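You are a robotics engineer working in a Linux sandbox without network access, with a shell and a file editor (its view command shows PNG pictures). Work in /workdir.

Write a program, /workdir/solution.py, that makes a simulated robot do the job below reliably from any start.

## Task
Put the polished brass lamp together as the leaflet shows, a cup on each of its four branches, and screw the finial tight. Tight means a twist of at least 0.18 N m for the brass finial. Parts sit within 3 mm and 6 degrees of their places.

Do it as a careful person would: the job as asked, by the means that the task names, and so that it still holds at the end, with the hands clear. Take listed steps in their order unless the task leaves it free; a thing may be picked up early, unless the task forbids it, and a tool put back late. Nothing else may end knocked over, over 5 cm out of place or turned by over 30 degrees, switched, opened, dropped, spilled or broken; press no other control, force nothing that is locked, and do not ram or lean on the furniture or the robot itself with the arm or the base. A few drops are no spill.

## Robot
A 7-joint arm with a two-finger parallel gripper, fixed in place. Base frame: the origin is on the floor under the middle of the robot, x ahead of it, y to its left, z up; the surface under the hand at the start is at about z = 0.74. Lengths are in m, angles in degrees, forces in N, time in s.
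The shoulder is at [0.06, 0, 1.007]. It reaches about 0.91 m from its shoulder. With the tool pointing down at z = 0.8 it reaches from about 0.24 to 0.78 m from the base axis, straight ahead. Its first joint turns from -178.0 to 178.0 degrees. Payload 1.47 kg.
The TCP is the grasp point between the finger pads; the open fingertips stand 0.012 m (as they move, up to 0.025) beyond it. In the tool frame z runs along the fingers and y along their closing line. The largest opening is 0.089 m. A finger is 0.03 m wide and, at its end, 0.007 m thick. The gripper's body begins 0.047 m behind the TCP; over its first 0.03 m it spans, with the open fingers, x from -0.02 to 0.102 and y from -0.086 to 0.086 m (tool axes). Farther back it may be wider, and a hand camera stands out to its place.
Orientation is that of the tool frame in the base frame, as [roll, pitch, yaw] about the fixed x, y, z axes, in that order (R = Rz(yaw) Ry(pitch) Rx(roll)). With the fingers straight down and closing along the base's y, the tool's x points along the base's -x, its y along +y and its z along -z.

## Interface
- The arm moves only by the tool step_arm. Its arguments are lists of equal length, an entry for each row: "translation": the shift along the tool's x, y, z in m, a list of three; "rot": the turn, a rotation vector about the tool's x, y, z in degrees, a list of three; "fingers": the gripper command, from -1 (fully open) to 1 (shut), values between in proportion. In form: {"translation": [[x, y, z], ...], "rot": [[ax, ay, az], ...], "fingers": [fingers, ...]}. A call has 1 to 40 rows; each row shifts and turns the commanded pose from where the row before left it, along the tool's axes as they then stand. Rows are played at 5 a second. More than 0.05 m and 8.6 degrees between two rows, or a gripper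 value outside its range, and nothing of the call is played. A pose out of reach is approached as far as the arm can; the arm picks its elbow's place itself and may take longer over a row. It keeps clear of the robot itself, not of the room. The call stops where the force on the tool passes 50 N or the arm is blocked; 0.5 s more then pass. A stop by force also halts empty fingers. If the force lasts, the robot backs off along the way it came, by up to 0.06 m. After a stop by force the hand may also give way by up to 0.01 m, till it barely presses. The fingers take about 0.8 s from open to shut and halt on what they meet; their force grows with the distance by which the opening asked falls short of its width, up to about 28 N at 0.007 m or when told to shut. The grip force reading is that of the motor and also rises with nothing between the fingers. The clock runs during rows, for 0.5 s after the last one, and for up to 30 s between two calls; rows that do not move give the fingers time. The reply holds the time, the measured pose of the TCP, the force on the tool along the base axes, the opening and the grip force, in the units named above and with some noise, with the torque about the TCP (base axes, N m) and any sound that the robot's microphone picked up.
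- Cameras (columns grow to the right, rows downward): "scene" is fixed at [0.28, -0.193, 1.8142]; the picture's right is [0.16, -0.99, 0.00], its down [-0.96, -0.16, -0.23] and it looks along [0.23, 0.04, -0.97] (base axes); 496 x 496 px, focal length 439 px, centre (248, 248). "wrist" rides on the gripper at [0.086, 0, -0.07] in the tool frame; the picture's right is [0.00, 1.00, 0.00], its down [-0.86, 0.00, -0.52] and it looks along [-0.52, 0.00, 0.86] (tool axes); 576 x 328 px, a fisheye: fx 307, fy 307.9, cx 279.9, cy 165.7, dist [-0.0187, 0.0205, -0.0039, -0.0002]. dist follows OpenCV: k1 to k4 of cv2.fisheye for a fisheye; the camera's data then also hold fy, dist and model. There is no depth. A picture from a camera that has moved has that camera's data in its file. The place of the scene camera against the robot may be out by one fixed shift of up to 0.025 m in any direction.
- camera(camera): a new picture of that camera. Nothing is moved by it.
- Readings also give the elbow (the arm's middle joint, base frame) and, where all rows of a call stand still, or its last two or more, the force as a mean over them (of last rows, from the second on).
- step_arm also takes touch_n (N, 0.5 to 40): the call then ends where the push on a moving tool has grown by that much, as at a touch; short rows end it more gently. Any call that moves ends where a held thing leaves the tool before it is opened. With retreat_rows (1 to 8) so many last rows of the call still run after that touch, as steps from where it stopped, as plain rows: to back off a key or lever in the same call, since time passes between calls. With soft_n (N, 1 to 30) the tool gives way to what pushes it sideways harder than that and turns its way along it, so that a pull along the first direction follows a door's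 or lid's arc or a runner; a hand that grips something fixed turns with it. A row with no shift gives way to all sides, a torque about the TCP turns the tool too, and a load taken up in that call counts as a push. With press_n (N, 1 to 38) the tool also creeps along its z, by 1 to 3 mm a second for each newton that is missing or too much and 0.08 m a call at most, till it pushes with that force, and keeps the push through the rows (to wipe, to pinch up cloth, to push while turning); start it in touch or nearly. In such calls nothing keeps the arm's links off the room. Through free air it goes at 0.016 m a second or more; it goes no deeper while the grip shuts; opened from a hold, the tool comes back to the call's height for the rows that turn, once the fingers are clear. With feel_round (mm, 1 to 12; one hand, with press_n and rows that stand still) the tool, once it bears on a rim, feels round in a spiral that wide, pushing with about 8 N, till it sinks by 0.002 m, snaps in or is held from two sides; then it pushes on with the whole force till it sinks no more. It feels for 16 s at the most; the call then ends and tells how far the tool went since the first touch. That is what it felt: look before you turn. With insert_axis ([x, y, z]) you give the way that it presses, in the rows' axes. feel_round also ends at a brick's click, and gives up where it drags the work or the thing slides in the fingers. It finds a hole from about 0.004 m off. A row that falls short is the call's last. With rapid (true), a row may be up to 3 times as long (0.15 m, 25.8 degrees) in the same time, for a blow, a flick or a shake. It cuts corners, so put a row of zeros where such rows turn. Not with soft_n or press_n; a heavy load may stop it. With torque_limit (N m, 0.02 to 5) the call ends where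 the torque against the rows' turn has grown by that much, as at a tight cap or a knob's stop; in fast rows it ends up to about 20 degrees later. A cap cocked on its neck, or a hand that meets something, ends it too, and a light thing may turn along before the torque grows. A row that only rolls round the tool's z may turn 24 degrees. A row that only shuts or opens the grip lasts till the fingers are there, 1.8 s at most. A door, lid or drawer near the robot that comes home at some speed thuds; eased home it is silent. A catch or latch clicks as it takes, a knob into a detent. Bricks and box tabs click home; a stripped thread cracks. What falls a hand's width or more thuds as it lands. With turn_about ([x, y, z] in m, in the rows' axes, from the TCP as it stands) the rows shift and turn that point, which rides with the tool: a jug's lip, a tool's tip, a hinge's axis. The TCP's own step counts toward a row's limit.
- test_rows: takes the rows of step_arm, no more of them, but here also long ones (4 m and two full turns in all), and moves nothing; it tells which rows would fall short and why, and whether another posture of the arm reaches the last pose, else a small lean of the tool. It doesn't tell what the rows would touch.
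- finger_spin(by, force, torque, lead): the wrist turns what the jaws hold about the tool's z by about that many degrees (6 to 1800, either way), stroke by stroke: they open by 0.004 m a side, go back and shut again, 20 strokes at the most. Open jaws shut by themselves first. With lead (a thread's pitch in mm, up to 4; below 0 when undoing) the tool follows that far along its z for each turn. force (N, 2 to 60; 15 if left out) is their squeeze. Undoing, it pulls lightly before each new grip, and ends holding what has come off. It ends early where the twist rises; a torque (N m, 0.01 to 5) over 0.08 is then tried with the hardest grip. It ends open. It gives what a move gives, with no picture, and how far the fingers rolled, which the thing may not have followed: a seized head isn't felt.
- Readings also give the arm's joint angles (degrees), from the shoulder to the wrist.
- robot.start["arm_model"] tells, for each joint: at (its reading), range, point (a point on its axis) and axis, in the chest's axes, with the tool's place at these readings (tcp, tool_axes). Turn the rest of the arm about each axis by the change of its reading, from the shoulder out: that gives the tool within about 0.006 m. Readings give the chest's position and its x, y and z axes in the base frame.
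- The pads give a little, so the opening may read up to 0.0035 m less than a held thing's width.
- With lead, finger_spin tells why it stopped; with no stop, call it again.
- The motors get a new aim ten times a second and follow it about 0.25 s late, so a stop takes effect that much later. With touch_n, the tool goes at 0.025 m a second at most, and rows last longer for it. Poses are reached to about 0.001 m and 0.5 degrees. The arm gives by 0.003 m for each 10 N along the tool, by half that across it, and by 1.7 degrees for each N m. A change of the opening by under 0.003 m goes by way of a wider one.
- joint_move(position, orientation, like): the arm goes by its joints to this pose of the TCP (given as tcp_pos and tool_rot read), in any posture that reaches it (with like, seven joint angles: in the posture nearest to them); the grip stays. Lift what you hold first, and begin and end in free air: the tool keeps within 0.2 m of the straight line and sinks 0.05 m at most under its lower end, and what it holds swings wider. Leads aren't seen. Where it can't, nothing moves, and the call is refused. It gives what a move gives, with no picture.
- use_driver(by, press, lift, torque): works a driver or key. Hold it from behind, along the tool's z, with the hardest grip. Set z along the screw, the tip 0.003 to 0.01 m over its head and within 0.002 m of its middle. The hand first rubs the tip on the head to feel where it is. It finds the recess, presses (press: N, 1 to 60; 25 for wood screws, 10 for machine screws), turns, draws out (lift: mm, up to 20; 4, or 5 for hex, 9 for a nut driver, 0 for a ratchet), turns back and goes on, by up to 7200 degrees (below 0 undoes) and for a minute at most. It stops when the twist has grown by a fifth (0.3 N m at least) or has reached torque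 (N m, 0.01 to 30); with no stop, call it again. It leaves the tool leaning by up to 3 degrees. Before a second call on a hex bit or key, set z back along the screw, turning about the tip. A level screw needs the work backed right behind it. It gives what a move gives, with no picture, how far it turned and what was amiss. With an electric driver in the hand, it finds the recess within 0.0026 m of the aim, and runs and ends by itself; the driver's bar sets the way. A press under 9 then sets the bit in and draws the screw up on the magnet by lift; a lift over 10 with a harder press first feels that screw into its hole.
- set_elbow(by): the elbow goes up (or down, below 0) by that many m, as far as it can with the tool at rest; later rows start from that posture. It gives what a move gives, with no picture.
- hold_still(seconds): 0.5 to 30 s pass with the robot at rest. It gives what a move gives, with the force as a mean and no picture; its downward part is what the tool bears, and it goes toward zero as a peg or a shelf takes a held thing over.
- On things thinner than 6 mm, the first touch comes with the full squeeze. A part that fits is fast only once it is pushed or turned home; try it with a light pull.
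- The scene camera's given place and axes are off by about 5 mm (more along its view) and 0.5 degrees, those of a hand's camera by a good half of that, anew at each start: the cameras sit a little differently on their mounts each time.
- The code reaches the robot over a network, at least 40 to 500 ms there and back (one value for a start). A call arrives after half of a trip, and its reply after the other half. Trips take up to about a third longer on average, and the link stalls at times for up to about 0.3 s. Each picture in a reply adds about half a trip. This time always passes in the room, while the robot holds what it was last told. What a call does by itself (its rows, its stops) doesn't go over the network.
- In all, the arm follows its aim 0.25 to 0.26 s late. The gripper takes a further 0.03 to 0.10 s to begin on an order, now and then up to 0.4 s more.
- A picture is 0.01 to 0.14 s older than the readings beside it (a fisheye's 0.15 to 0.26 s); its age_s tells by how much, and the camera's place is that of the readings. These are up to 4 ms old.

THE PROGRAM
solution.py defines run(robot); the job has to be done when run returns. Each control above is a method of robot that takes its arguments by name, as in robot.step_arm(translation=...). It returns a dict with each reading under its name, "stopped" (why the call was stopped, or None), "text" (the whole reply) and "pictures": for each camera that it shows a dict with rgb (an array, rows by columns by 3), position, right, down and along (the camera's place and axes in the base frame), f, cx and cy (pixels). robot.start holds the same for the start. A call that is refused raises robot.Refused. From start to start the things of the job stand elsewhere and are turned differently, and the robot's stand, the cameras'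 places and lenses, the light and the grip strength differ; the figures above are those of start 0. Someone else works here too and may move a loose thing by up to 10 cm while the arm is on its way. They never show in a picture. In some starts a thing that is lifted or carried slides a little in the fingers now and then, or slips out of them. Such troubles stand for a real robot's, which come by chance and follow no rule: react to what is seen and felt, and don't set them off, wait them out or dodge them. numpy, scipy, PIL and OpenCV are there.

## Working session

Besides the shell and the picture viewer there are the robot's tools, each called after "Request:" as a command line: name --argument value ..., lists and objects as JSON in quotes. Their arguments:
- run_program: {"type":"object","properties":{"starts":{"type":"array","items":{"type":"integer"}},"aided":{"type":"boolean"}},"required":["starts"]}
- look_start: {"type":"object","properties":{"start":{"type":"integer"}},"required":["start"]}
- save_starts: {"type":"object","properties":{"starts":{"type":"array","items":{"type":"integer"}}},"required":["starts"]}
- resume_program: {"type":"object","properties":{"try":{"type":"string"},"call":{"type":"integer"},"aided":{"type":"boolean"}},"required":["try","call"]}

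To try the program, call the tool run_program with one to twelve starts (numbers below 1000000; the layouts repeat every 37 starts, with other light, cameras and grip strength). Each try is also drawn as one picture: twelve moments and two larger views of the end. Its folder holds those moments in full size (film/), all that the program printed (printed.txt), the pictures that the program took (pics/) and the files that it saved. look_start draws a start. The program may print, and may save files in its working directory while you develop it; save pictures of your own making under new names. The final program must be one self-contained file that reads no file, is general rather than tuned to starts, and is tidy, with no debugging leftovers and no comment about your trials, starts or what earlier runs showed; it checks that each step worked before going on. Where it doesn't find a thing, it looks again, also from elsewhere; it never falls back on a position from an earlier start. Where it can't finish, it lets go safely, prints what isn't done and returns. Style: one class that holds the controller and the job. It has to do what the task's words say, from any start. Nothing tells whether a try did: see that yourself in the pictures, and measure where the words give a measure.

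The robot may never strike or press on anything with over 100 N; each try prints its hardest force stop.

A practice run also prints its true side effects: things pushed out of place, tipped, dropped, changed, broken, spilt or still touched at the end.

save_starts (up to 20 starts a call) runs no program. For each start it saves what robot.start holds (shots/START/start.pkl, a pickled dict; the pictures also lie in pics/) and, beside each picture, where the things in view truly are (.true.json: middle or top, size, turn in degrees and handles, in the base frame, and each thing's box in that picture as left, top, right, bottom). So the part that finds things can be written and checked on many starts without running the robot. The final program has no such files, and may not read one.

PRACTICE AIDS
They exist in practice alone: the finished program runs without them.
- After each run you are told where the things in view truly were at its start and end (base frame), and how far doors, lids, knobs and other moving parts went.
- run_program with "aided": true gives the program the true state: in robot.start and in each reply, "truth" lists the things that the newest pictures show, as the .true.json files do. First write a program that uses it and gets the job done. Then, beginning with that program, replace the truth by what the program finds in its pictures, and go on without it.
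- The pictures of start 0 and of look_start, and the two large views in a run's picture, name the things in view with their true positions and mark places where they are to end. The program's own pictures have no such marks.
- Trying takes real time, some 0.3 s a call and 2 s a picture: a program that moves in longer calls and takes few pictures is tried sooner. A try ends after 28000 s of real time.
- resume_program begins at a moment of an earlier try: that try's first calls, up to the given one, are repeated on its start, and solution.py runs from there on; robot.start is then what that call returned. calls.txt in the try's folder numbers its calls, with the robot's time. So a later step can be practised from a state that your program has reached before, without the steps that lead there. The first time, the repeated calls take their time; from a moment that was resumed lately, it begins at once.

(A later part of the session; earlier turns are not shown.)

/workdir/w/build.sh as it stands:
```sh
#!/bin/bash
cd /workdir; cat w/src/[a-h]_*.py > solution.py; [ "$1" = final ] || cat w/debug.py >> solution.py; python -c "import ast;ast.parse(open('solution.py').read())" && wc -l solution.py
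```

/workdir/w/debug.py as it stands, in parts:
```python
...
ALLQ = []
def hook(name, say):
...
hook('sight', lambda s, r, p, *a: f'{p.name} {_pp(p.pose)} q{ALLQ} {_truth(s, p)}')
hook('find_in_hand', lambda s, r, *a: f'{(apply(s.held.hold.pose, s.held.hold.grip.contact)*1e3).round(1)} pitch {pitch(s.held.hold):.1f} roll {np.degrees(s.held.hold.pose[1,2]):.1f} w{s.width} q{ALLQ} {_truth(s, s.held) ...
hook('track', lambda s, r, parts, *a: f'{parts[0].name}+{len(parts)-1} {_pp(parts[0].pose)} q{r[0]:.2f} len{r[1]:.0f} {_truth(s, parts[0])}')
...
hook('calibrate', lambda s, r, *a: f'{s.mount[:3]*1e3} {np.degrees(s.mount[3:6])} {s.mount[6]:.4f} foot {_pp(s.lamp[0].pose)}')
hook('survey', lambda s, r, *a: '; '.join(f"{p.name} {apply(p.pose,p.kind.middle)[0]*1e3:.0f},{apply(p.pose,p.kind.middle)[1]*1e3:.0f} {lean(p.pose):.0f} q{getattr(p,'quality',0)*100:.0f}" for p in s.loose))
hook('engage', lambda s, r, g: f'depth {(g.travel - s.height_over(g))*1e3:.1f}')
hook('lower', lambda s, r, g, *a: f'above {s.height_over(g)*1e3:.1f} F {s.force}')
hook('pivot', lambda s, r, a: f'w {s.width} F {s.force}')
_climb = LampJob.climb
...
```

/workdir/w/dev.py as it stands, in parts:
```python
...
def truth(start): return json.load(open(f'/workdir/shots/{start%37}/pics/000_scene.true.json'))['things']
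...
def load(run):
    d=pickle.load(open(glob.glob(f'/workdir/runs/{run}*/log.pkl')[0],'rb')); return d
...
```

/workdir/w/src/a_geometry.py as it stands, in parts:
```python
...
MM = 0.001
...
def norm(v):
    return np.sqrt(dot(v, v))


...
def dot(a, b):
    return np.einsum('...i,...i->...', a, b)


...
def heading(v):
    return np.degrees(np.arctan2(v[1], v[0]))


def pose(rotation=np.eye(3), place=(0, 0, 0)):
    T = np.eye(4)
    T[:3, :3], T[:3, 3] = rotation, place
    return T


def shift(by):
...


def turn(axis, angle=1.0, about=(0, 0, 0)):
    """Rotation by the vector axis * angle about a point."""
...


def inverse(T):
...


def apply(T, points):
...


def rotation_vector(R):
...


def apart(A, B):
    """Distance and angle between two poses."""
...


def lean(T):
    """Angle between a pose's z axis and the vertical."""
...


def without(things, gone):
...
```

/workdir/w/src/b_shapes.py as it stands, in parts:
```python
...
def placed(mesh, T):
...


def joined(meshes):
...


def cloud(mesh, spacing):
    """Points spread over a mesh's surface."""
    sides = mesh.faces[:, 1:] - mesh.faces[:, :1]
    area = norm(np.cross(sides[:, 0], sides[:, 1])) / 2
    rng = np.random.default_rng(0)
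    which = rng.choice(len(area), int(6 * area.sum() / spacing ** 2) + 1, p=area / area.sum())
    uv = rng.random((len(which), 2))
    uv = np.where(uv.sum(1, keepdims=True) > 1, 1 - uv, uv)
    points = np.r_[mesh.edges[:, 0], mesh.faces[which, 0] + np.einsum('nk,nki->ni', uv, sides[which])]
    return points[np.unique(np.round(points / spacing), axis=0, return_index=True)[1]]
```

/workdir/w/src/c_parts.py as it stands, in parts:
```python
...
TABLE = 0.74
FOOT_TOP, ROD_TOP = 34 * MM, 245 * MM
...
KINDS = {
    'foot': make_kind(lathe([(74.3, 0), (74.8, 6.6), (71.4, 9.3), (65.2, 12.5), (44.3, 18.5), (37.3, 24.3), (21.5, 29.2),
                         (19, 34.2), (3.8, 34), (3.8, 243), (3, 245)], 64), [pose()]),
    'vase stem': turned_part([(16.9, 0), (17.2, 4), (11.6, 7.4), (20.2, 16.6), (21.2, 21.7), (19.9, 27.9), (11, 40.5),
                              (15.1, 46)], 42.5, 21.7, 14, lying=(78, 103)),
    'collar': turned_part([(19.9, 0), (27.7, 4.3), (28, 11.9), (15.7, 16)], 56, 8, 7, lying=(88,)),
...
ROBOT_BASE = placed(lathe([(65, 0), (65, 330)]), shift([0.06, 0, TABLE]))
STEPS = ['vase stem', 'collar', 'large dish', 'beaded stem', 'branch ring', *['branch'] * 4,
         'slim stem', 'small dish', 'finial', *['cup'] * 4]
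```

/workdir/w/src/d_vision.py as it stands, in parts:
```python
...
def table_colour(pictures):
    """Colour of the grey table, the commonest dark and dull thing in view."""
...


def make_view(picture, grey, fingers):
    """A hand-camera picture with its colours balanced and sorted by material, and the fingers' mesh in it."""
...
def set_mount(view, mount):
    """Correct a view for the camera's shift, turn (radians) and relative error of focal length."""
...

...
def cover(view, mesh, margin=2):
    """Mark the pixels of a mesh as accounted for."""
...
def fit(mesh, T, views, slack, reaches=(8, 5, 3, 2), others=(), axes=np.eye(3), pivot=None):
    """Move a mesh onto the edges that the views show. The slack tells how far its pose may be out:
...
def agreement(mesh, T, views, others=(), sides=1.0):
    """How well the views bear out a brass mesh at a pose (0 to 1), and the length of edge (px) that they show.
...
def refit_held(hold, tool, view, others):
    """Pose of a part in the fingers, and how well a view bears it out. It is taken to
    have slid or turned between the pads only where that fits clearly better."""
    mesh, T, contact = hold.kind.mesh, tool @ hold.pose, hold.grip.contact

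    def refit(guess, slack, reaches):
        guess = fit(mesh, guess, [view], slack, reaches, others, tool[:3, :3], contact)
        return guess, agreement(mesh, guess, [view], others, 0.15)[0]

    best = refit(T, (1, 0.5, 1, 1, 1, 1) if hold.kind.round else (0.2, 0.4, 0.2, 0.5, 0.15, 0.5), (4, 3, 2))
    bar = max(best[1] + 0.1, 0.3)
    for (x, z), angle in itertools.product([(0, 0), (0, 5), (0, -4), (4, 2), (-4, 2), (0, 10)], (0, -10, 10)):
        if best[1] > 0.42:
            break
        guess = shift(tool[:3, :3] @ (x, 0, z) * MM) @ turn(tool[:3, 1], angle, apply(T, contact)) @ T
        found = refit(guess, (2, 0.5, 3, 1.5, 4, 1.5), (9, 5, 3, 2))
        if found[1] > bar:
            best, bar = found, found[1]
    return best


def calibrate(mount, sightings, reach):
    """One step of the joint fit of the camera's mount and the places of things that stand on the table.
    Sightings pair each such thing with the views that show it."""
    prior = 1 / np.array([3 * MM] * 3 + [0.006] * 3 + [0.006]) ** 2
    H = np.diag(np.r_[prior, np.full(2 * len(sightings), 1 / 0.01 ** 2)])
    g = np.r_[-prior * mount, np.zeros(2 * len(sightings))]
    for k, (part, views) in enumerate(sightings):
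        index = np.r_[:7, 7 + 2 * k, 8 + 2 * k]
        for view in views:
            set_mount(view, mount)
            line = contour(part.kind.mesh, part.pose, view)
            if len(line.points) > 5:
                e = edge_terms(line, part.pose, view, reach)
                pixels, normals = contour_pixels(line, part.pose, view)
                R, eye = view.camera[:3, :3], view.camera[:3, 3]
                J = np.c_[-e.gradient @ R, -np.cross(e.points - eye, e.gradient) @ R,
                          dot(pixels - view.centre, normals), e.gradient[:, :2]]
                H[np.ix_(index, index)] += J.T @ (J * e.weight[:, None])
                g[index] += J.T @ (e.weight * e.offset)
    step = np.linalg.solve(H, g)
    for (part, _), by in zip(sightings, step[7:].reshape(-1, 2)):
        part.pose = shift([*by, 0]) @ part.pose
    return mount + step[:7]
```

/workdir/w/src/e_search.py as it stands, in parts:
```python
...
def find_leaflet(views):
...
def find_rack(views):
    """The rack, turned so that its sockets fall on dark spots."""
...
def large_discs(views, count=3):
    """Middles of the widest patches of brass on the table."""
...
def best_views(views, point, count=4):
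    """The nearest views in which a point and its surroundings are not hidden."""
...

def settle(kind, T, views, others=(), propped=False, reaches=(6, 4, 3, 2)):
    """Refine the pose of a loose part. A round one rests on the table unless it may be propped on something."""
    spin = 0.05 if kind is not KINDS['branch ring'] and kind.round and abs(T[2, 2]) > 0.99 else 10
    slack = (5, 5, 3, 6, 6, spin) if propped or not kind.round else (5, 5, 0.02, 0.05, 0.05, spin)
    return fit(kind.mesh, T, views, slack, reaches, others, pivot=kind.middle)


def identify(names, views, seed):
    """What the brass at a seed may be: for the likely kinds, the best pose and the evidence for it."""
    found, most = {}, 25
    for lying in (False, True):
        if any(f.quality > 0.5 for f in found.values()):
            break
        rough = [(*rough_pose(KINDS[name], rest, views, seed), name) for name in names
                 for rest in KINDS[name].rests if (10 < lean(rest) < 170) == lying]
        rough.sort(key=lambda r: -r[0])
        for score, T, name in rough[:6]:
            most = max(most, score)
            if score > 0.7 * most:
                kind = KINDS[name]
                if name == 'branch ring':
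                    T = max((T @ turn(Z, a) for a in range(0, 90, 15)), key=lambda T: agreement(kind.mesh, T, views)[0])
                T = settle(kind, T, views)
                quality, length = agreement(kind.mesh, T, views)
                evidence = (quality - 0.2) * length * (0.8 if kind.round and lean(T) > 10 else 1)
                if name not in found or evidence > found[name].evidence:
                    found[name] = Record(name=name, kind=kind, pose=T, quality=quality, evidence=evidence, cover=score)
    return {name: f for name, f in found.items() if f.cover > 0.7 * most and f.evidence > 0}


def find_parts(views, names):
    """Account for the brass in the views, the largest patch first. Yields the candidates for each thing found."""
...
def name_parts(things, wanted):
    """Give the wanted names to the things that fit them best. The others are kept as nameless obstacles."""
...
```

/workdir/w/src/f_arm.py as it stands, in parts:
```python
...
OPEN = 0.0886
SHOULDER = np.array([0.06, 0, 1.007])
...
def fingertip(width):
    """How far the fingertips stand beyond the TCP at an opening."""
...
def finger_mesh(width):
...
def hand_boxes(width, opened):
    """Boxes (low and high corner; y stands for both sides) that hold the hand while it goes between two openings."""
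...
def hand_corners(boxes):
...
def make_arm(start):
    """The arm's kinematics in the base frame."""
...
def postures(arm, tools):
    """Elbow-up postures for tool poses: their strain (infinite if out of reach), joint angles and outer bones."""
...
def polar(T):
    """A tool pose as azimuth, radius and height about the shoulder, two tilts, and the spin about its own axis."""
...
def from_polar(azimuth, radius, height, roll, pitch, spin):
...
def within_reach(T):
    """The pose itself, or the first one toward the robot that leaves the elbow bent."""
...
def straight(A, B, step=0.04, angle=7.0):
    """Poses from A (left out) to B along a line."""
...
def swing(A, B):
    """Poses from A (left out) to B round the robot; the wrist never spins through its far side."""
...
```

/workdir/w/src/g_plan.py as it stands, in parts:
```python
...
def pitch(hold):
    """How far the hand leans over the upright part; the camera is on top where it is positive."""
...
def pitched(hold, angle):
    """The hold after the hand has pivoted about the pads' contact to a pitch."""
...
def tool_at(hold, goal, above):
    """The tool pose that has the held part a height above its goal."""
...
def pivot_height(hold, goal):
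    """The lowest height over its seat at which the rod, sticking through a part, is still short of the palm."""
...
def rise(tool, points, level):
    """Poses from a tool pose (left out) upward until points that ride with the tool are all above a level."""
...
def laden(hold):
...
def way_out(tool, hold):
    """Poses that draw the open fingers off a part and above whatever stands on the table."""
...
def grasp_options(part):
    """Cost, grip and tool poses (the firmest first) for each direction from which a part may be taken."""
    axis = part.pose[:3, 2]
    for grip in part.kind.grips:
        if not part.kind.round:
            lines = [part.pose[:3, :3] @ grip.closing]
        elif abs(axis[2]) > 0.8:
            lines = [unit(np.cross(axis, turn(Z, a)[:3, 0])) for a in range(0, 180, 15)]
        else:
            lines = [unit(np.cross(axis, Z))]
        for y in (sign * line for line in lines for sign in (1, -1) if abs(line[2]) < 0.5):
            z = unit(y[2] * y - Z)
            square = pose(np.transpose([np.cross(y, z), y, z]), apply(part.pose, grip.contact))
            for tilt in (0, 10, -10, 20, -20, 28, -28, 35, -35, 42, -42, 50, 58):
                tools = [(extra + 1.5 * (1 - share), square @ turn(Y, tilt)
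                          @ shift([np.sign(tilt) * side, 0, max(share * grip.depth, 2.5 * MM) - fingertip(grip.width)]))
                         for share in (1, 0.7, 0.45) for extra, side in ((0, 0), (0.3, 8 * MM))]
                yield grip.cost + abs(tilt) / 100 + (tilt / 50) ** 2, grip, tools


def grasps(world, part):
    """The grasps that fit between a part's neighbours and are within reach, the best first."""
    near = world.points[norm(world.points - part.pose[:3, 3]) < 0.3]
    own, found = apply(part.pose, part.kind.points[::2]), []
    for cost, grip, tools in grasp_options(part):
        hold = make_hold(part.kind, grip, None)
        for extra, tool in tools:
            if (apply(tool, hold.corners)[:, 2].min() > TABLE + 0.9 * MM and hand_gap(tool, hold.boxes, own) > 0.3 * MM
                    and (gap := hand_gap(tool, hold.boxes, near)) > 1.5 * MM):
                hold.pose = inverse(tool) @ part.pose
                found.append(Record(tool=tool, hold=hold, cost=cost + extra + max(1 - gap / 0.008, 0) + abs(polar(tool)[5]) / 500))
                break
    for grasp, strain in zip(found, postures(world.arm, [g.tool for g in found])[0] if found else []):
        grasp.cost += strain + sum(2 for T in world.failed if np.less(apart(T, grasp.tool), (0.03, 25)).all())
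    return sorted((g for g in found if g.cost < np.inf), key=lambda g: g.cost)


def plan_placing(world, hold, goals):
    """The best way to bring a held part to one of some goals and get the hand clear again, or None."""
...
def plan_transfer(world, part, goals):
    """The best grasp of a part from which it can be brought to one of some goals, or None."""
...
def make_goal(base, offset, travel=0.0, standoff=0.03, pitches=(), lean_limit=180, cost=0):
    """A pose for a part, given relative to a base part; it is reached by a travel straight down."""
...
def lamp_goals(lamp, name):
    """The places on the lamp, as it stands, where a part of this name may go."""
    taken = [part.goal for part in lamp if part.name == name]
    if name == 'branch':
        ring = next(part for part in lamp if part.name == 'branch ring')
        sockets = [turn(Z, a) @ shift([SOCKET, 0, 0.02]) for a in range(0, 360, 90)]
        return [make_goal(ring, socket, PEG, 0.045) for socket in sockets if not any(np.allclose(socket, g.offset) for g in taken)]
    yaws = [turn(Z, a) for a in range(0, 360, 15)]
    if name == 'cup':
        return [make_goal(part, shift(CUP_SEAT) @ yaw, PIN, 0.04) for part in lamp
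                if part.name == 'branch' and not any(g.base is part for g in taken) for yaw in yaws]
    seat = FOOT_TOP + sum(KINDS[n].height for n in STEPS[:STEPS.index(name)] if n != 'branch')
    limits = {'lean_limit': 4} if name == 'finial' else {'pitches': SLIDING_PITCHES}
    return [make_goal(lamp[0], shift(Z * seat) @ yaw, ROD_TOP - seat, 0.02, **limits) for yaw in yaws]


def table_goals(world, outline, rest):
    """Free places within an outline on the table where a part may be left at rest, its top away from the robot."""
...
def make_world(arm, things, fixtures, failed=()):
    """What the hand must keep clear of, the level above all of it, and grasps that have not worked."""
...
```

```bash
cd /workdir; python - <<'E'
def sub(f,a,b):
    s=open(f).read(); assert s.count(a)==1,(f,a,s.count(a)); open(f,'w').write(s.replace(a,b))
def between(f,a,b,new):
    s=open(f).read(); i=s.index(a); j=s.index(b,i) if b else len(s); open(f,'w').write(s[:i]+new+s[j:])
h='w/src/h_job.py'; g='w/src/g_plan.py'; v='w/src/d_vision.py'; e='w/src/e_search.py'
between(v,"    bar = max(best[1] + 0.1, 0.3)","def calibrate(mount",'''    bar = max(best[1] + (0.03 if hold.kind.round else 0.08), 0.3)
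    for (x, z), angle in itertools.product([(0, 0), (0, 5), (0, -4), (4, 2), (-4, 2), (0, 10)], (0, -10, 10)):
        if best[1] > 0.55:
            break
        guess = shift(tool[:3, :3] @ (x, 0, z) * MM) @ turn(tool[:3, 1], angle, apply(T, contact)) @ T
        guess, quality = refit(guess, (2, 0.5, 3, 1.5, 3, 1.5), (9, 5, 3, 2))
        if (merit := quality - 0.003 * apart(guess, T)[1]) > bar:
            best, bar = (guess, quality), merit
    return best


''')
between(e,"def settle(","def identify(",'''def settle(kind, T, views, others=(), reaches=(6, 4, 3, 2)):
    """Refine the pose of a loose part. One that is not square on the table may be propped on something."""
    spin = 0.05 if kind is not KINDS['branch ring'] and kind.round and abs(T[2, 2]) > 0.99 else 10
    if not kind.round or np.greater(apart(T, rested(kind, T)), (MM, 1)).any():
        T = fit(kind.mesh, T, views, (5, 5, 3, 6, 6, spin), reaches, others, pivot=kind.middle)
        if np.greater(apart(T, rested(kind, T)), (5 * MM, 4)).any():
            return T
    return fit(kind.mesh, rested(kind, T), views, (5, 5, 0.02, 0.05, 0.05, spin), reaches, others, pivot=kind.middle)


def rested(kind, T):
    """The nearest pose in which a part lies still on the table."""
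    rest = min(kind.rests, key=lambda R: abs(lean(R) - lean(T)) if kind.round else norm(R[2, :3] - T[2, :3]))
    if kind.round and 10 < lean(rest) < 170:
        rest = rest @ turn(Z, heading(rest[2]) - heading(T[2]))
    return shift([*apply(T, kind.middle)[:2], TABLE]) @ turn(Z, heading((T @ inverse(rest))[:, 0])) @ rest


''')
between(g,"                tools = [(extra + 1.5","def grasps(",'''                tools = [(extra + 1.5 * (1 - share), square @ turn(Y, tilt)
                          @ shift([np.copysign(side, tilt * side) * MM, 0, max(share * grip.depth, 2.5 * MM) - fingertip(grip.width)]))
                         for share in (1, 0.75, 0.55, 0.4) for extra, side in ((0, 0), (0.3, 8), (0.3, -8))]
                blind = not part.kind.round and square[:3, 0] @ part.pose[:3, 0] < -0.7
                yield grip.cost + abs(tilt) / 100 + (tilt / 50) ** 2 + 0.7 * blind, grip, tools


''')
sub(g,"np.copysign(side, tilt * side) * MM","(side if tilt >= 0 else -side) * MM")
sub(g,"""    return [make_goal(lamp[0], shift(Z * seat) @ yaw, ROD_TOP - seat, 0.02, **limits) for yaw in yaws]
""","""    radial = heading(lamp[0].pose[:3, 3] - SHOULDER)
    return [make_goal(lamp[0], shift(Z * seat) @ yaw, ROD_TOP - seat, 0.02, **limits,
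                      cost=(name == 'branch ring') * (((heading(yaw[:, 0]) - radial) % 90 - 45) / 45) ** 2) for yaw in yaws]


def lamp_to_come(lamp, name):
    \"\"\"The lamp as it will stand once the parts of a name are on it, with its crown at two turns.\"\"\"
    parts = list(lamp)
    for step in STEPS[len(lamp) - 1:STEPS.index(name) + STEPS.count(name)]:
        goal = lamp_goals(parts, step)[0]
        parts.append(Record(name=step, kind=KINDS[step], goal=goal, pose=goal.base.pose @ goal.offset))
    return parts + [Record(kind=part.kind, pose=turn(Z, 45, lamp[0].pose[:3, 3]) @ part.pose)
                    for part in parts[len(lamp):] if part.name in ('branch', 'cup')]
""")
E
cat > w/src/h_job.py <<'E'
# ---------------------------------------------------------------- the job

class LampJob:
    """The robot's controller and the job. A step that did not work raises RuntimeError."""

    def __init__(self, robot):
        self.robot = robot
        self.arm = make_arm(robot.start)
        self.fingers = -1.0
        self.grey = None
        self.mount = np.zeros(7)
        self.lamp, self.loose, self.fixtures, self.failed = [], [], [], []
        self.outline = None
        self.held = None
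        self.read(robot.start)

    # ------------------------------------------------------------ moving

    def read(self, reply):
        self.tool = pose(Rotation.from_euler('xyz', reply['tool_rot'], degrees=True).as_matrix(), reply['tcp_pos'])
        self.width, self.force, self.elbow = reply['grip_width'], np.array(reply['contact_force']), reply['elbow']
        return reply

    def play(self, steps, **options):
        """Play rows given as poses relative to the tool. Tells why they were stopped."""
        reply = self.read(self.robot.step_arm(
            translation=[s[:3, 3].tolist() for s in steps], rot=[rotation_vector(s).tolist() for s in steps],
            fingers=[self.fingers] * len(steps), **options))
        if self.held and not self.holding():
            raise RuntimeError(f'the {self.held.name} has slipped out of the fingers')
        return reply['stopped'] or ''

    def move(self, poses, **options):
        """Take the tool through poses. False if a touch (touch_n) ended the move early."""
        end = poses[-1]
        while poses:
            path = [self.tool]
            for T in poses:
                path += straight(path[-1], T, 0.048, 8.4)
            played, poses = path[:41], path[41:]
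            stop = self.play([inverse(a) @ b for a, b in zip(played, played[1:])], **options)
            if 'as much as was asked' in stop:
                return False
            if 'left the tool' in stop:
                poses = path[1 + np.argmin([np.dot(apart(self.tool, T), (200, 1)) for T in played[:-1]]):]
            elif stop:
                raise RuntimeError(stop)
        if np.greater(apart(self.tool, end), (0.02, 5)).any():
            raise RuntimeError('the arm fell short of its aim')
        return True

    def trim(self, aim):
        """Take out what is left of the arm's error at a pose."""
        for _ in range(3):
            if np.less(apart(self.tool, aim), (0.35 * MM, 0.35)).all():
                break
            self.move([aim])

    def grip(self, width):
        self.fingers = float(np.clip(1 - 2 * width / OPEN, -1, 1))
        self.play([pose()])

    def holding(self):
        return self.held is not None and self.width > 0.5 * self.held.hold.grip.width

    def world(self, skip=None, lamp=None):
        return make_world(self.arm, without((lamp or self.lamp) + self.loose, [skip]), self.fixtures, self.failed)

    def climb(self):
        """Rise to the level at which the hand and its load are above everything."""
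        points = laden(self.held.hold) if self.held else hand_corners(hand_boxes(0, self.width))
        self.move(rise(self.tool, points, self.world().level))
        sag = postures(self.arm, [self.tool])[2][0, 0, 2] - self.elbow[2]
        if sag > 0.025:
            self.read(self.robot.set_elbow(by=sag))

    def travel(self, way_in):
        self.climb()
        self.move(swing(self.tool, way_in[0]) + way_in[1:])

    def home(self):
        """Rise high over the table and take up the plain elbow-up posture there."""
        self.move(straight(self.tool, within_reach(shift(Z * max(1.13 - self.tool[2, 3], 0)) @ self.tool)))
        azimuth = float(np.clip(polar(self.tool)[0], -52, 78))
        home = from_polar(azimuth, 0.46, 0.123, 0, 0, 0)
        self.read(self.robot.joint_move(position=home[:3, 3].tolist(), orientation=[180, 0, azimuth],
                                        like=postures(self.arm, [home])[1][0].tolist()))

    # ------------------------------------------------------------ seeing

    def picture(self):
        time.sleep(0.3)
        return self.robot.camera(camera='wrist')['pictures']['wrist'], placed(finger_mesh(self.width), self.tool)

    def view(self, picture, fingers):
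        view = make_view(picture, self.grey, fingers)
        set_mount(view, self.mount)
        return view

    def look(self):
        return self.view(*self.picture())

    def tour(self, stations):
        """Views from a row of poses high over the table."""
        self.fingers, shots = -1.0, []
        for station in stations:
            self.move(swing(self.tool, within_reach(station)))
            shots.append(self.picture())
        if self.grey is None:
            self.grey = table_colour([picture for picture, _ in shots])
        return [self.view(*shot) for shot in shots]

    def table_views(self, azimuths):
        """Views of the near part of the table on the way out and of the far part on the way back."""
        azimuths = sorted(azimuths, reverse=bool(polar(self.tool)[0] > np.mean(azimuths)))
        return self.tour([from_polar(a, 0.46, 0.083, 0, 0, 0) for a in azimuths]
                         + [from_polar(a, 0.52, 0.07, 0, -38, 0) for a in azimuths[::-1]])

    def lamp_views(self):
        """Views from all round the top of the lamp."""
        azimuth, radius = polar(self.lamp[0].pose)[:2]
        height = self.world().level + 0.02 - SHOULDER[2]
        spins = sorted((-135, -45, 45, 135), reverse=bool(polar(self.tool)[5] > 0))
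        return self.tour([from_polar(azimuth, radius, height, 0, 0, spin) for spin in spins])

    def bodies(self, skip):
        """Faces of the lamp's parts and of the held one, which may hide others."""
        parts = without(self.lamp + ([self.held] if self.held else []), skip)
        return [apply(part.pose, part.kind.mesh.faces) for part in parts]

    def track(self, parts, views, slack, reaches=(9, 5, 3, 2)):
        """Refit some parts of the lamp as one body. Tells how well and with how much edge the views bear them out."""
        mesh, others = assembly(parts), self.bodies(parts)
        T = fit(mesh, pose(), views, slack, reaches, others, pivot=parts[0].pose[:3, 3])
        for part in parts:
            part.pose = T @ part.pose
        return agreement(mesh, T, views, others)

    def crown(self):
        """The ring, which may turn on the rod, and what it carries."""
        return [part for part in self.lamp if part.name in ('branch ring', 'branch', 'cup')]

    def find_crown(self, views):
        """Find the crown at whatever turn it stands."""
        if crown := self.crown():
            mesh, others, centre = assembly(crown), self.bodies(crown), crown[0].pose[:3, 3]
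            widest = 45 if len(crown) == 1 else 180
            angle = max(range(-widest, widest, 3),
                        key=lambda a: agreement(mesh, turn(Z, a, centre), views, others)[0] - abs(a) / 20000)
            for part in crown:
                part.pose = turn(Z, angle, centre) @ part.pose
            self.track(crown, views, (0.7, 0.7, 0.01, 0.01, 0.01, 3), (5, 3, 2))

    def find_lamp(self, views):
        """Refit the lamp where it was or where a wide disc of brass is seen, whichever fits best."""
        results, poses = [], [part.pose for part in self.lamp]
        for place in [poses[0][:3, 3]] * bool(self.mount.any()) + list(large_discs(views)):
            for part, T in zip(self.lamp, poses):
                part.pose = shift(place - poses[0][:3, 3]) @ T
            close = best_views(views, place + 0.05 * Z)
            quality = self.track(self.lamp, close, (10, 10, 0.01, 0.01, 0.01, 0.01), (12, 8, 5, 3, 2))[0]
            results.append((quality, [part.pose for part in self.lamp]))
        quality, poses = max(results, key=lambda r: r[0])
        for part, T in zip(self.lamp, poses):
            part.pose = T
        if quality < 0.2:
            raise RuntimeError('the lamp is not to be seen')

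    def calibrate(self, views):
        """Find how the camera sits on its mount, from views of the bare foot and its rod."""
        for reach in (12, 8, 5, 3, 2, 2):
            self.mount = calibrate(self.mount, [(self.lamp[0], views)], reach)
        for view in views:
            set_mount(view, self.mount)

    def survey(self, wide=False):
        """Find the lamp, the rack, the leaflet and every loose part."""
        views = self.table_views(range(-65, 105, 21) if wide else range(-52, 79, 26))
        leaflet = find_leaflet(views)
        for view in views:
            cover(view, leaflet, 4)
        self.fixtures = [cloud(leaflet, 0.012), cloud(ROBOT_BASE, 0.02)]
        self.lamp = self.lamp or [Record(name='foot', kind=KINDS['foot'], pose=shift(Z * TABLE))]
        self.find_lamp(views)
        if not self.mount.any():
            self.calibrate(views + self.lamp_views())
        elif len(self.lamp) > 1:
            self.inspect()
        self.fixtures.append(cloud(find_rack(views), 4 * MM))
        for view in views:
            cover(view, assembly(self.lamp), 3)
        wanted = self.missing()
        self.loose = name_parts(list(find_parts(views, sorted(set(wanted)))), wanted)
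        if self.outline is None and len(self.loose) > 3:
            self.outline = ConvexHull([part.pose[:2, 3] for part in self.loose]).equations

    def sight(self, part, reaches):
        """Refit a loose part in a new picture."""
        view, others = self.look(), self.bodies([])
        part.pose = settle(part.kind, part.pose, [view], others, reaches)
        if agreement(part.kind.mesh, part.pose, [view], others)[0] < 0.26:
            raise RuntimeError(f'the {part.name} is not where it was seen')

    def find_in_hand(self, view):
        """Refit the held part. False if the view does not bear it out."""
        part = self.held
        part.pose, quality = refit_held(part.hold, self.tool, view, self.bodies([part]))
        part.hold.pose = inverse(self.tool) @ part.pose
        return quality > 0.2

    def sight_work(self, goal):
        """Refit the held part and the place on the lamp that it is to go to, in one picture."""
        view = self.look()
        held = self.find_in_hand(view)
        quality, length = self.track(self.lamp, [view], (3, 3, 0.01, 0.01, 0.01, 0.01))
        if quality < 0.2 and length > 300:
            raise RuntimeError('the lamp is not where it was seen')
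        if goal.base is not self.lamp[0]:
            self.track(self.crown(), [view], (0.5, 0.5, 0.01, 0.01, 0.01, 1.5))
        if goal.base.name == 'branch':
            self.track([goal.base], [view], (0.3, 0.3, 0.3, 0.5, 0.7, 1.5), (4, 3, 2))
        return held

    def seated(self, part, views):
        """Whether the views show a part of the lamp in its place."""
        aim = part.goal.base.pose @ part.goal.offset
        aim = aim @ turn(Z, heading((inverse(aim) @ part.pose)[:, 0]) * part.kind.round)
        part.pose = aim if part.kind.round else aim @ turn(Y, 3)
        quality, _ = self.track([part], views, (0.7, 0.7, 3, 2, 2, 3 if 'branch' in part.name else 0.05))
        part.seen = quality > 0.28 and np.less(apart(aim, part.pose), (3.5 * MM, 12 if 'branch' in part.name else 6)).all()
        if part.kind.round or not part.seen:
            part.pose = aim @ turn(Z, heading((inverse(aim) @ part.pose)[:, 0]))
        return part.seen

    def inspect(self):
        """Look the lamp over, and strike off the parts that are not in their places."""
        self.climb()
        views = self.lamp_views()
        self.track(self.lamp, views, (3, 3, 0.01, 0.01, 0.01, 0.01))
        self.find_crown(views)
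        doubtful = [part for part in self.lamp[1:] if part.name in ('branch', 'cup') or not part.seen]
        gone = [part for part in doubtful if not self.seated(part, views)]
        self.lamp = without(self.lamp, gone + [part for part in self.lamp[1:] if any(part.goal.base is g for g in gone)])
        return not gone

    # ------------------------------------------------------------ handling

    def pick(self, part, grasp):
        """Take a part by a planned grasp and lift it. False if a close look calls for a new plan."""
        hold = grasp.hold
        self.fingers = float(1 - 2 * hold.grip.opened / OPEN)
        self.travel(grasp.way_in)
        self.sight(part, (12, 8, 5, 3, 2))
        aim = part.pose @ inverse(hold.pose)
        if np.greater(apart(aim, grasp.tool), (0.008, 12)).any():
            return False
        self.failed.append(grasp.tool)
        if not self.move(way_out(aim, hold)[-2::-1] + [aim @ shift(-Z * 4 * MM)], touch_n=5):
            raise RuntimeError(f'the hand met something on its way to the {part.name}')
        self.sight(part, (6, 4, 3, 2))
        aim = part.pose @ inverse(hold.pose)
        self.trim(aim @ shift(-Z * 2 * MM))
        self.move([aim], touch_n=5)
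        self.grip(0)
        in_tool = inverse(self.tool) @ part.pose
        hold.pose = shift(-Y * apply(in_tool, hold.grip.contact)) @ in_tool
        if not 0.85 * hold.grip.width - 2 * MM < self.width < hold.grip.width + 4.5 * MM:
            raise RuntimeError(f'the fingers did not close on the {part.name}')
        self.held, self.loose = part, without(self.loose, [part])
        part.hold, part.goal, part.seen, part.origin = hold, None, False, part.pose
        self.move(straight(self.tool, shift(Z * 0.024) @ self.tool, 0.01))
        self.climb()
        if not self.find_in_hand(self.look()):
            raise RuntimeError(f'the {part.name} is not in the fingers as planned')
        self.failed.pop()
        return True

    def height_over(self, goal):
        """How far the held part is above its goal."""
        return self.tool[2, 3] - tool_at(self.held.hold, goal, 0)[2, 3]

    def engage(self, goal):
        """Bring the held part's hole or peg onto its mate, feeling for it where it does not go straight in."""
        hold, hover = self.held.hold, goal.travel + 4 * MM
        if not self.sight_work(goal):
            raise RuntimeError(f'the {self.held.name} is not in the fingers as it was')
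        self.move([tool_at(hold, goal, goal.travel + 0.02)])
        if self.move(straight(self.tool, tool_at(hold, goal, hover), 5 * MM), touch_n=3):
            self.sight_work(goal)
            self.trim(tool_at(hold, goal, hover))
            self.move(straight(self.tool, shift(-Z * 11 * MM) @ self.tool, 3 * MM), touch_n=3)
        start = self.tool[:2, 3]
        if self.height_over(goal) > goal.travel - 4 * MM:
            self.play([pose()] * 3, press_n=4, feel_round=3, insert_axis=(-self.tool[2, :3]).tolist())
        return self.height_over(goal) < goal.travel - 4 * MM and norm(self.tool[:2, 3] - start) < 5.5 * MM

    def lower(self, goal, height, touch):
        """Slide the held part down to a height over its goal, giving way to side forces, or until it bears."""
        line, stalls = self.tool[:2, 3], 0
        while (above := self.height_over(goal)) > height + 0.7 * MM and stalls < 2:
            side = self.force[:2]
            if norm(side) > 1.5:
                line = self.tool[:2, 3] + np.clip(side * 0.2 * MM, -MM, MM)
            near = above < 0.012
            aim = tool_at(self.held.hold, goal, height if near else max(height, above - 0.03, 0.008))
            aim[:2, 3] = line
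            free = self.move(straight(self.tool, aim, 2.5 * MM if near else 0.01), touch_n=touch)
            if not free and self.height_over(goal) < 3 * MM:
                break
            stalls += self.height_over(goal) > above - MM

    def pivot(self, goal, last):
        """Swing the hand about the pads to a pitch while the rod holds the part upright, so that the rod passes the palm."""
        hold = self.held.hold
        level = max(pivot_height(hold, goal), 0)
        self.lower(goal, level, 12)
        if (short := level - self.height_over(goal)) > 3 * MM:
            self.move([shift(Z * short) @ self.tool])
        contact, axis = apply(self.tool @ hold.pose, hold.grip.contact), self.tool[:3, 1]
        angle = last - pitch(hold)
        beyond = angle + np.sign(angle) * (0.5 + np.degrees(1.8 * MM / hold.kind.height))
        angles = [*np.linspace(0, beyond, int(abs(beyond) / 4) + 2)[1:], angle]
        self.move([turn(axis, a, contact) @ self.tool for a in angles])
        self.held.hold = pitched(hold, last)

    def tighten(self):
        """Screw the finial down until it takes the twist."""
        for _ in range(6):
            reply = self.read(self.robot.finger_spin(by=1800, force=20, torque=0.3, lead=1.25))
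            print(reply['text'][reply['text'].index('chest axes'):], reply['stopped'], list(reply), self.tool[2, 3])
            if 'twist' in reply['text']:
                return
        raise RuntimeError('the finial does not get tight')

    def let_go(self):
        """Open the fingers and draw the hand back."""
        part, self.held = self.held, None
        part.pose = self.tool @ part.hold.pose
        self.grip(part.hold.grip.opened)
        self.move(straight(self.tool, self.tool @ shift(-Z * 0.04), 0.02))
        return part

    def set_on_table(self, goal):
        part = self.held
        self.find_in_hand(self.look())
        self.trim(tool_at(part.hold, goal, 0.016))
        self.lower(goal, -0.012, 2 + part.kind.weight)
        self.loose.append(self.let_go())
        part.pose = rested(part.kind, part.pose)

    def set_on_lamp(self, goal, last_pitch):
        part = self.held
        part.goal, on_rod = goal, goal.base is self.lamp[0]
        for _ in range(3):
            if self.engage(goal):
                if on_rod:
                    break
                self.lower(goal, -7 * MM, 4 + part.kind.weight)
                if abs(self.height_over(goal)) < 3.5 * MM:
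                    break
            self.move(straight(self.tool, shift(Z * (goal.travel + goal.standoff - self.height_over(goal))) @ self.tool, 0.01))
        else:
            raise RuntimeError(f'the {part.name} does not go on')
        try:
            if last_pitch:
                self.pivot(goal, last_pitch)
            if on_rod:
                self.lower(goal, -7 * MM, 4 + part.kind.weight)
            if part.name == 'finial':
                self.tighten()
        finally:
            self.lamp.append(self.let_go())
            part.pose[:3, 3] = (goal.base.pose @ goal.offset)[:3, 3]
        if not self.seated(part, [self.look()]) and not self.inspect():
            raise RuntimeError(f'the {part.name} is not seen in its place')

    def place(self, placing):
        """Bring the held part to the goal of a planned placing and leave it there."""
        self.travel(placing.way_in)
        if placing.goal.travel:
            self.set_on_lamp(placing.goal, placing.pitch)
        else:
            self.set_on_table(placing.goal)

    def put_down(self):
        """Leave the held part on the table: upright if the hand allows it, at worst where it was taken."""
        part, world = self.held, self.world()
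        part.goal = None
        for rest in part.kind.rests:
            if placing := plan_placing(world, part.hold, table_goals(world, self.outline, rest)):
                return self.place(placing)
        goal = make_goal(Record(pose=part.origin), pose())
        self.place(Record(goal=goal, way_in=rise(tool_at(part.hold, goal, 0.03), laden(part.hold), world.level)[::-1]))

    # ------------------------------------------------------------ the steps

    def missing(self):
        names = list(STEPS)
        for part in self.lamp[1:]:
            names.remove(part.name)
        return names

    def transfer(self, part, goals):
        """Set about bringing a part to one of some goals. False if there is no way to."""
        world = self.world(skip=part)
        grasp = plan_transfer(world, part, goals)
        if grasp and self.pick(part, grasp):
            if placing := plan_placing(world, part.hold, goals):
                self.place(placing)
            else:
                self.put_down()
        return grasp is not None

    def relocate(self, part):
        """Move a part to a free spot within easy reach, upright if that can be done."""
        part.moves = getattr(part, 'moves', 0) + 1
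        world = self.world(part, lamp_to_come(self.lamp, 'cup'))
        rests = [rest for rest in part.kind.rests if lean(rest) < lean(part.pose) + 25]
        return part.moves < 4 and any(self.transfer(part, table_goals(world, self.outline, rest)) for rest in rests)

    def make_way(self):
        """Move the parts that the growing lamp would put out of reach."""
        for part in [part for part in self.loose if part.name in STEPS[STEPS.index('branch'):]]:
            world = self.world(part, lamp_to_come(self.lamp, part.name))
            if not plan_transfer(world, part, [make_goal(Record(pose=part.pose), pose())]):
                self.relocate(part)

    def mount_part(self, name):
        """Put a part of this name on the lamp, or else move it or a neighbour so that this can be done."""
        parts = sorted((part for part in self.loose if part.name == name), key=lambda part: -norm(part.pose[:2, 3]))
        if not parts:
            raise RuntimeError(f'no {name} is to be seen')
        gaps = [(min(apart(other.pose, part.pose)[0] for part in parts), other) for other in self.loose if other.name]
        nearby = [other for gap, other in sorted(gaps, key=lambda g: g[0]) if gap < 0.17]
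        if not (any(self.transfer(part, lamp_goals(self.lamp, name)) for part in parts) or any(map(self.relocate, nearby))):
            raise RuntimeError(f'there is no way to take the {name}')

    def clear_hand(self):
        """Get the hand empty and above everything."""
        if self.holding():
            self.climb()
            self.put_down()
        elif self.held:
            part, self.held = self.held, None
            if part.goal:
                part.pose = part.goal.base.pose @ part.goal.offset
                self.lamp.append(part)
        if self.lamp and self.tool[2, 3] < 1.04:
            if self.fingers > 0.99:
                self.grip(self.width + 0.012)
            self.move(straight(self.tool, self.tool @ shift(-Z * 0.03), 0.02))
            self.climb()
        self.home()

    def run(self):
        troubles, known = 0, False
        for _ in range(70):
            try:
                if not known:
                    self.clear_hand()
                    if troubles > 6:
                        break
                    self.survey(wide=troubles % 2 == 0 and troubles > 0)
                    if len(self.crown()) < 2:
                        self.make_way()
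                    known = True
                elif missing := self.missing():
                    self.mount_part(missing[0])
                    troubles *= len(self.missing()) == len(missing)
                elif known := self.inspect():
                    break
            except (RuntimeError, self.robot.Refused) as trouble:
                print('Trouble:', trouble)
                troubles, known = troubles + 1, False
        print('Not done: ' + ', '.join(self.missing()) if self.missing() else 'The lamp is assembled.')


def run(robot):
    LampJob(robot).run()
E
python - <<'E'
def sub(f,a,b):
    s=open(f).read(); assert s.count(a)==1,(f,a,s.count(a)); open(f,'w').write(s.replace(a,b))
sub('/workdir/w/src/b_shapes.py','def cloud(','''def assembly(parts):
    return joined([placed(part.kind.mesh, part.pose) for part in parts])


def cloud(''')
d='/workdir/w/debug.py'
sub(d,"hook('pivot', lambda s, r, a:","hook('pivot', lambda s, r, *a:")
sub(d,"f'depth {(g.travel","f'{r} depth {(g.travel")
sub(d,"w{s.width} q{ALLQ}","w{s.width} q{ALLQ[0]}>{max(ALLQ)}")
sub(d,"hook('survey'","hook('find_crown', lambda s, r, *a: f'q{ALLQ[::3]}' if len(ALLQ) < 40 else '')\nhook('survey'")
E
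cat > w/feas.py <<'E'
exec(open('/workdir/w/dev.py').read()); exec(open('/workdir/w/src/h_job.py').read())
NAMES={'lamp foot':'foot','vase stem':'vase stem','brass collar':'collar','large oil dish':'large dish','beaded stem':'beaded stem','branch ring':'branch ring','lamp branch':'branch','slim stem':'slim stem','small oil dish':'small dish','oil cup':'cup','brass finial':'finial'}
def layout(s):
    parts=[]
    for t in truth(s):
        n=NAMES[t['name']]; k=KINDS[n]
        if n=='branch':
            R=turn(X,-t['tilt']) if t['tilt']>60 else turn(Y,t['tilt'])
            T=shift(t['centre'])@turn(Z,t['yaw'])@R@shift(-k.middle)
            if np.less(apart(T,rested(k,T)),(0.004,4)).all(): T=rested(k,T)
        else: T=shift([*t['centre'][:2],TABLE])@turn(Z,t['yaw'])
        parts.append(Record(name=n,kind=k,pose=T))
    return parts
class Dry(LampJob):
    def pick(self,part,g):
        self.held,self.loose=part,without(self.loose,[part]); part.hold=g.hold; part.origin=part.pose; self.g=g; return True
    def place(self,pl):
        part,g=self.held,self.g; self.held=None; tilt=180-lean(g.tool); c=apply(g.hold.pose,g.hold.grip.contact); dp=(fingertip(g.hold.grip.width)-c[2])*1e3
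        txt=f'{part.name} r{norm(part.pose[:2,3]):.2f} g{g.hold.grip.width*1e3:.0f} t{tilt:.0f} d{dp:.0f} c{g.cost:.1f}'
        l0=lean(part.pose); part.pose=pl.goal.base.pose@pl.goal.offset
        if pl.goal.travel:
            part.goal=pl.goal; self.lamp.append(part)
            if tilt>25 or g.cost>1.8 or part.name=='branch' and g.hold.pose[0,0]<0: self.line.append(txt+(' blind' if part.name=='branch' and g.hold.pose[0,0]<0 else '')+';')
        else: self.loose.append(part); self.line.append(f'[{txt} {l0:.0f}->{lean(part.pose):.0f}]')
if __name__=='__main__':
  for s in map(int,sys.argv[1:]):
    st=pickle.load(open(f'shots/{s}/start.pkl','rb')); job=Dry(Record(start=st)); loose=layout(s); t0=time.time(); job.line=[]
    job.lamp=[Record(name='foot',kind=p.kind,pose=shift(p.pose[:3,3])) for p in loose if p.name=='foot']; job.loose=[p for p in loose if p.name!='foot']; job.fixtures=[cloud(ROBOT_BASE,0.02)]
    job.outline=ConvexHull([p.pose[:2,3] for p in job.loose]).equations
    job.make_way(); job.line.append(f'<{time.time()-t0:.0f}s>')
    while job.missing():
        name=job.missing()[0]
        try: job.mount_part(name)
        except RuntimeError as e:
            if 'no way' in str(e): job.line.append('FAIL '+name); job.loose.remove(next(p for p in job.loose if p.name==name)) if 0 else None; job.loose=without(job.loose,[next(p for p in job.loose if p.name==name)])
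            goal=lamp_goals(job.lamp,name)[0]; job.lamp.append(Record(name=name,kind=KINDS[name],goal=goal,pose=goal.base.pose@goal.offset))
    print(s,f'{time.time()-t0:.0f}s',*job.line,flush=True)
E
w/build.sh; export OMP_NUM_THREADS=1; (python w/feas.py 2 4 14 34 6 > /tmp/f1 2>&1 & python w/feas.py 3 20 16 10 1 > /tmp/f2 2>&1; wait); cat /tmp/f1 /tmp/f2
```

```text
1512 solution.py
2 58s [cup r0.90 g46 t42 d15 c4.8 0->0] <13s> branch r0.82 g7 t35 d11 c2.8; [cup r0.53 g46 t0 d15 c0.7 0->0] [cup r0.75 g46 t10 d15 c1.5 0->0] FAIL branch
4 38s [small dish r0.52 g26 t0 d7 c1.3 0->0] <11s> branch r0.68 g7 t0 d11 c1.1 blind; [branch r0.82 g21 t20 d7 c1.6 4->4]
14 54s <7s> [cup r0.76 g46 t10 d15 c0.5 0->0] [branch r0.71 g21 t0 d7 c1.7 92->91] [branch r0.53 g21 t4 d7 c1.6 91->91] [small dish r0.42 g26 t0 d7 c0.9 0->0] [small dish r0.42 g26 t0 d7 c0.9 0->0] [small dish r0.42 g26 t0 d7 c0.9 0->0] [cup r0.65 g46 t0 d15 c1.0 0->0] FAIL branch
34 41s [slim stem r0.69 g24 t0 d8 c0.9 0->0] [small dish r0.43 g26 t0 d7 c1.3 0->0] <18s> collar r0.89 g56 t42 d3 c4.2; beaded stem r0.88 g32 t42 d12 c2.7; branch ring r0.81 g57 t20 d6 c2.1; branch r0.52 g7 t0 d11 c0.9 blind;
6 34s <9s> [branch r0.74 g21 t58 d3 c4.1 91->4]
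3 62s [cup r0.65 g46 t0 d15 c1.4 0->0] <17s> [branch r0.42 g21 t4 d7 c1.7 91->91] [branch r0.49 g21 t4 d7 c1.0 91->91] [branch r0.47 g21 t4 d7 c1.0 91->91] FAIL branch
20 46s <7s> [cup r0.82 g46 t20 d15 c0.8 0->0] FAIL branch
16 38s [branch r0.66 g7 t0 d11 c0.8 4->4] <11s> cup r0.85 g46 t28 d15 c1.0;
10 95s [branch r0.70 g21 t4 d7 c2.1 91->91] <16s> branch ring r0.78 g57 t20 d6 c2.5; branch r0.49 g7 t0 d11 c1.1 blind; [branch r0.85 g21 t20 d5 c3.0 91->91] [branch r0.55 g21 t4 d7 c1.8 91->91] [branch r0.53 g21 t4 d7 c1.5 91->91] [branch r0.55 g21 t4 d7 c1.8 91->91] [branch r0.53 g21 t4 d7 c1.5 91->91] [cup r0.53 g46 t0 d15 c0.2 0->0] [cup r0.49 g46 t0 d15 c0.2 0->0] [cup r0.49 g46 t0 d15 c0.2 0->0] [slim stem r0.44 g24 t0 d8 c1.6 0->0] [slim stem r0.60 g24 t0 d8 c1.5 0->0] [slim stem r0.60 g24 t0 d8 c1.5 0->0] [cup r0.63 g46 t0 d15 c1.6 0->0] [cup r0.47 g46 t0 d15 c1.6 0->0] [cup r0.47 g46 t0 d15 c1.6 0->0] [cup r0.71 g46 t0 d15 c1.8 0->0] FAIL branch FAIL branch cup r0.47 g46 t28 d15 c1.8;
1 37s <7s> [branch r0.57 g21 t0 d7 c1.5 100->91] [branch r0.51 g21 t58 d3 c5.7 91->4] small dish r0.32 g26 t28 d5 c1.7;
```

```bash
cd /workdir; ls; ls w w/src; wc -l w/src/*.py solution.py; cat w/build.sh
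```

```text
pics
runs
shots
solution.py
start0
w
w:
a.png
b.png
br0.py
branch.npy
build.sh
calib.pkl
calib.py
calib2.py
debug.py
dev.py
feas.py
fing.py
hand_data.py
m0.png
m1.png
models0.py
mont.py
p1.py
p2.py
p3.py
p4.py
prof.json
prof_new.json
rect.py
show.py
src
t1.py
t2.py
t3.py
t4.py
t5.py
t6.py
tab.py
tab2.py
tr.py
why.py
xlib.py

w/src:
a_geometry.py
b_shapes.py
c_parts.py
d_vision.py
e_search.py
f_arm.py
g_plan.py
h_job.py
    85 w/src/a_geometry.py
    57 w/src/b_shapes.py
    80 w/src/c_parts.py
   227 w/src/d_vision.py
   170 w/src/e_search.py
   130 w/src/f_arm.py
   205 w/src/g_plan.py
   479 w/src/h_job.py
  1512 solution.py
  2945 total
#!/bin/bash
cd /workdir; cat w/src/[a-h]_*.py > solution.py; [ "$1" = final ] || cat w/debug.py >> solution.py; python -c "import ast;ast.parse(open('solution.py').read())" && wc -l solution.py
```

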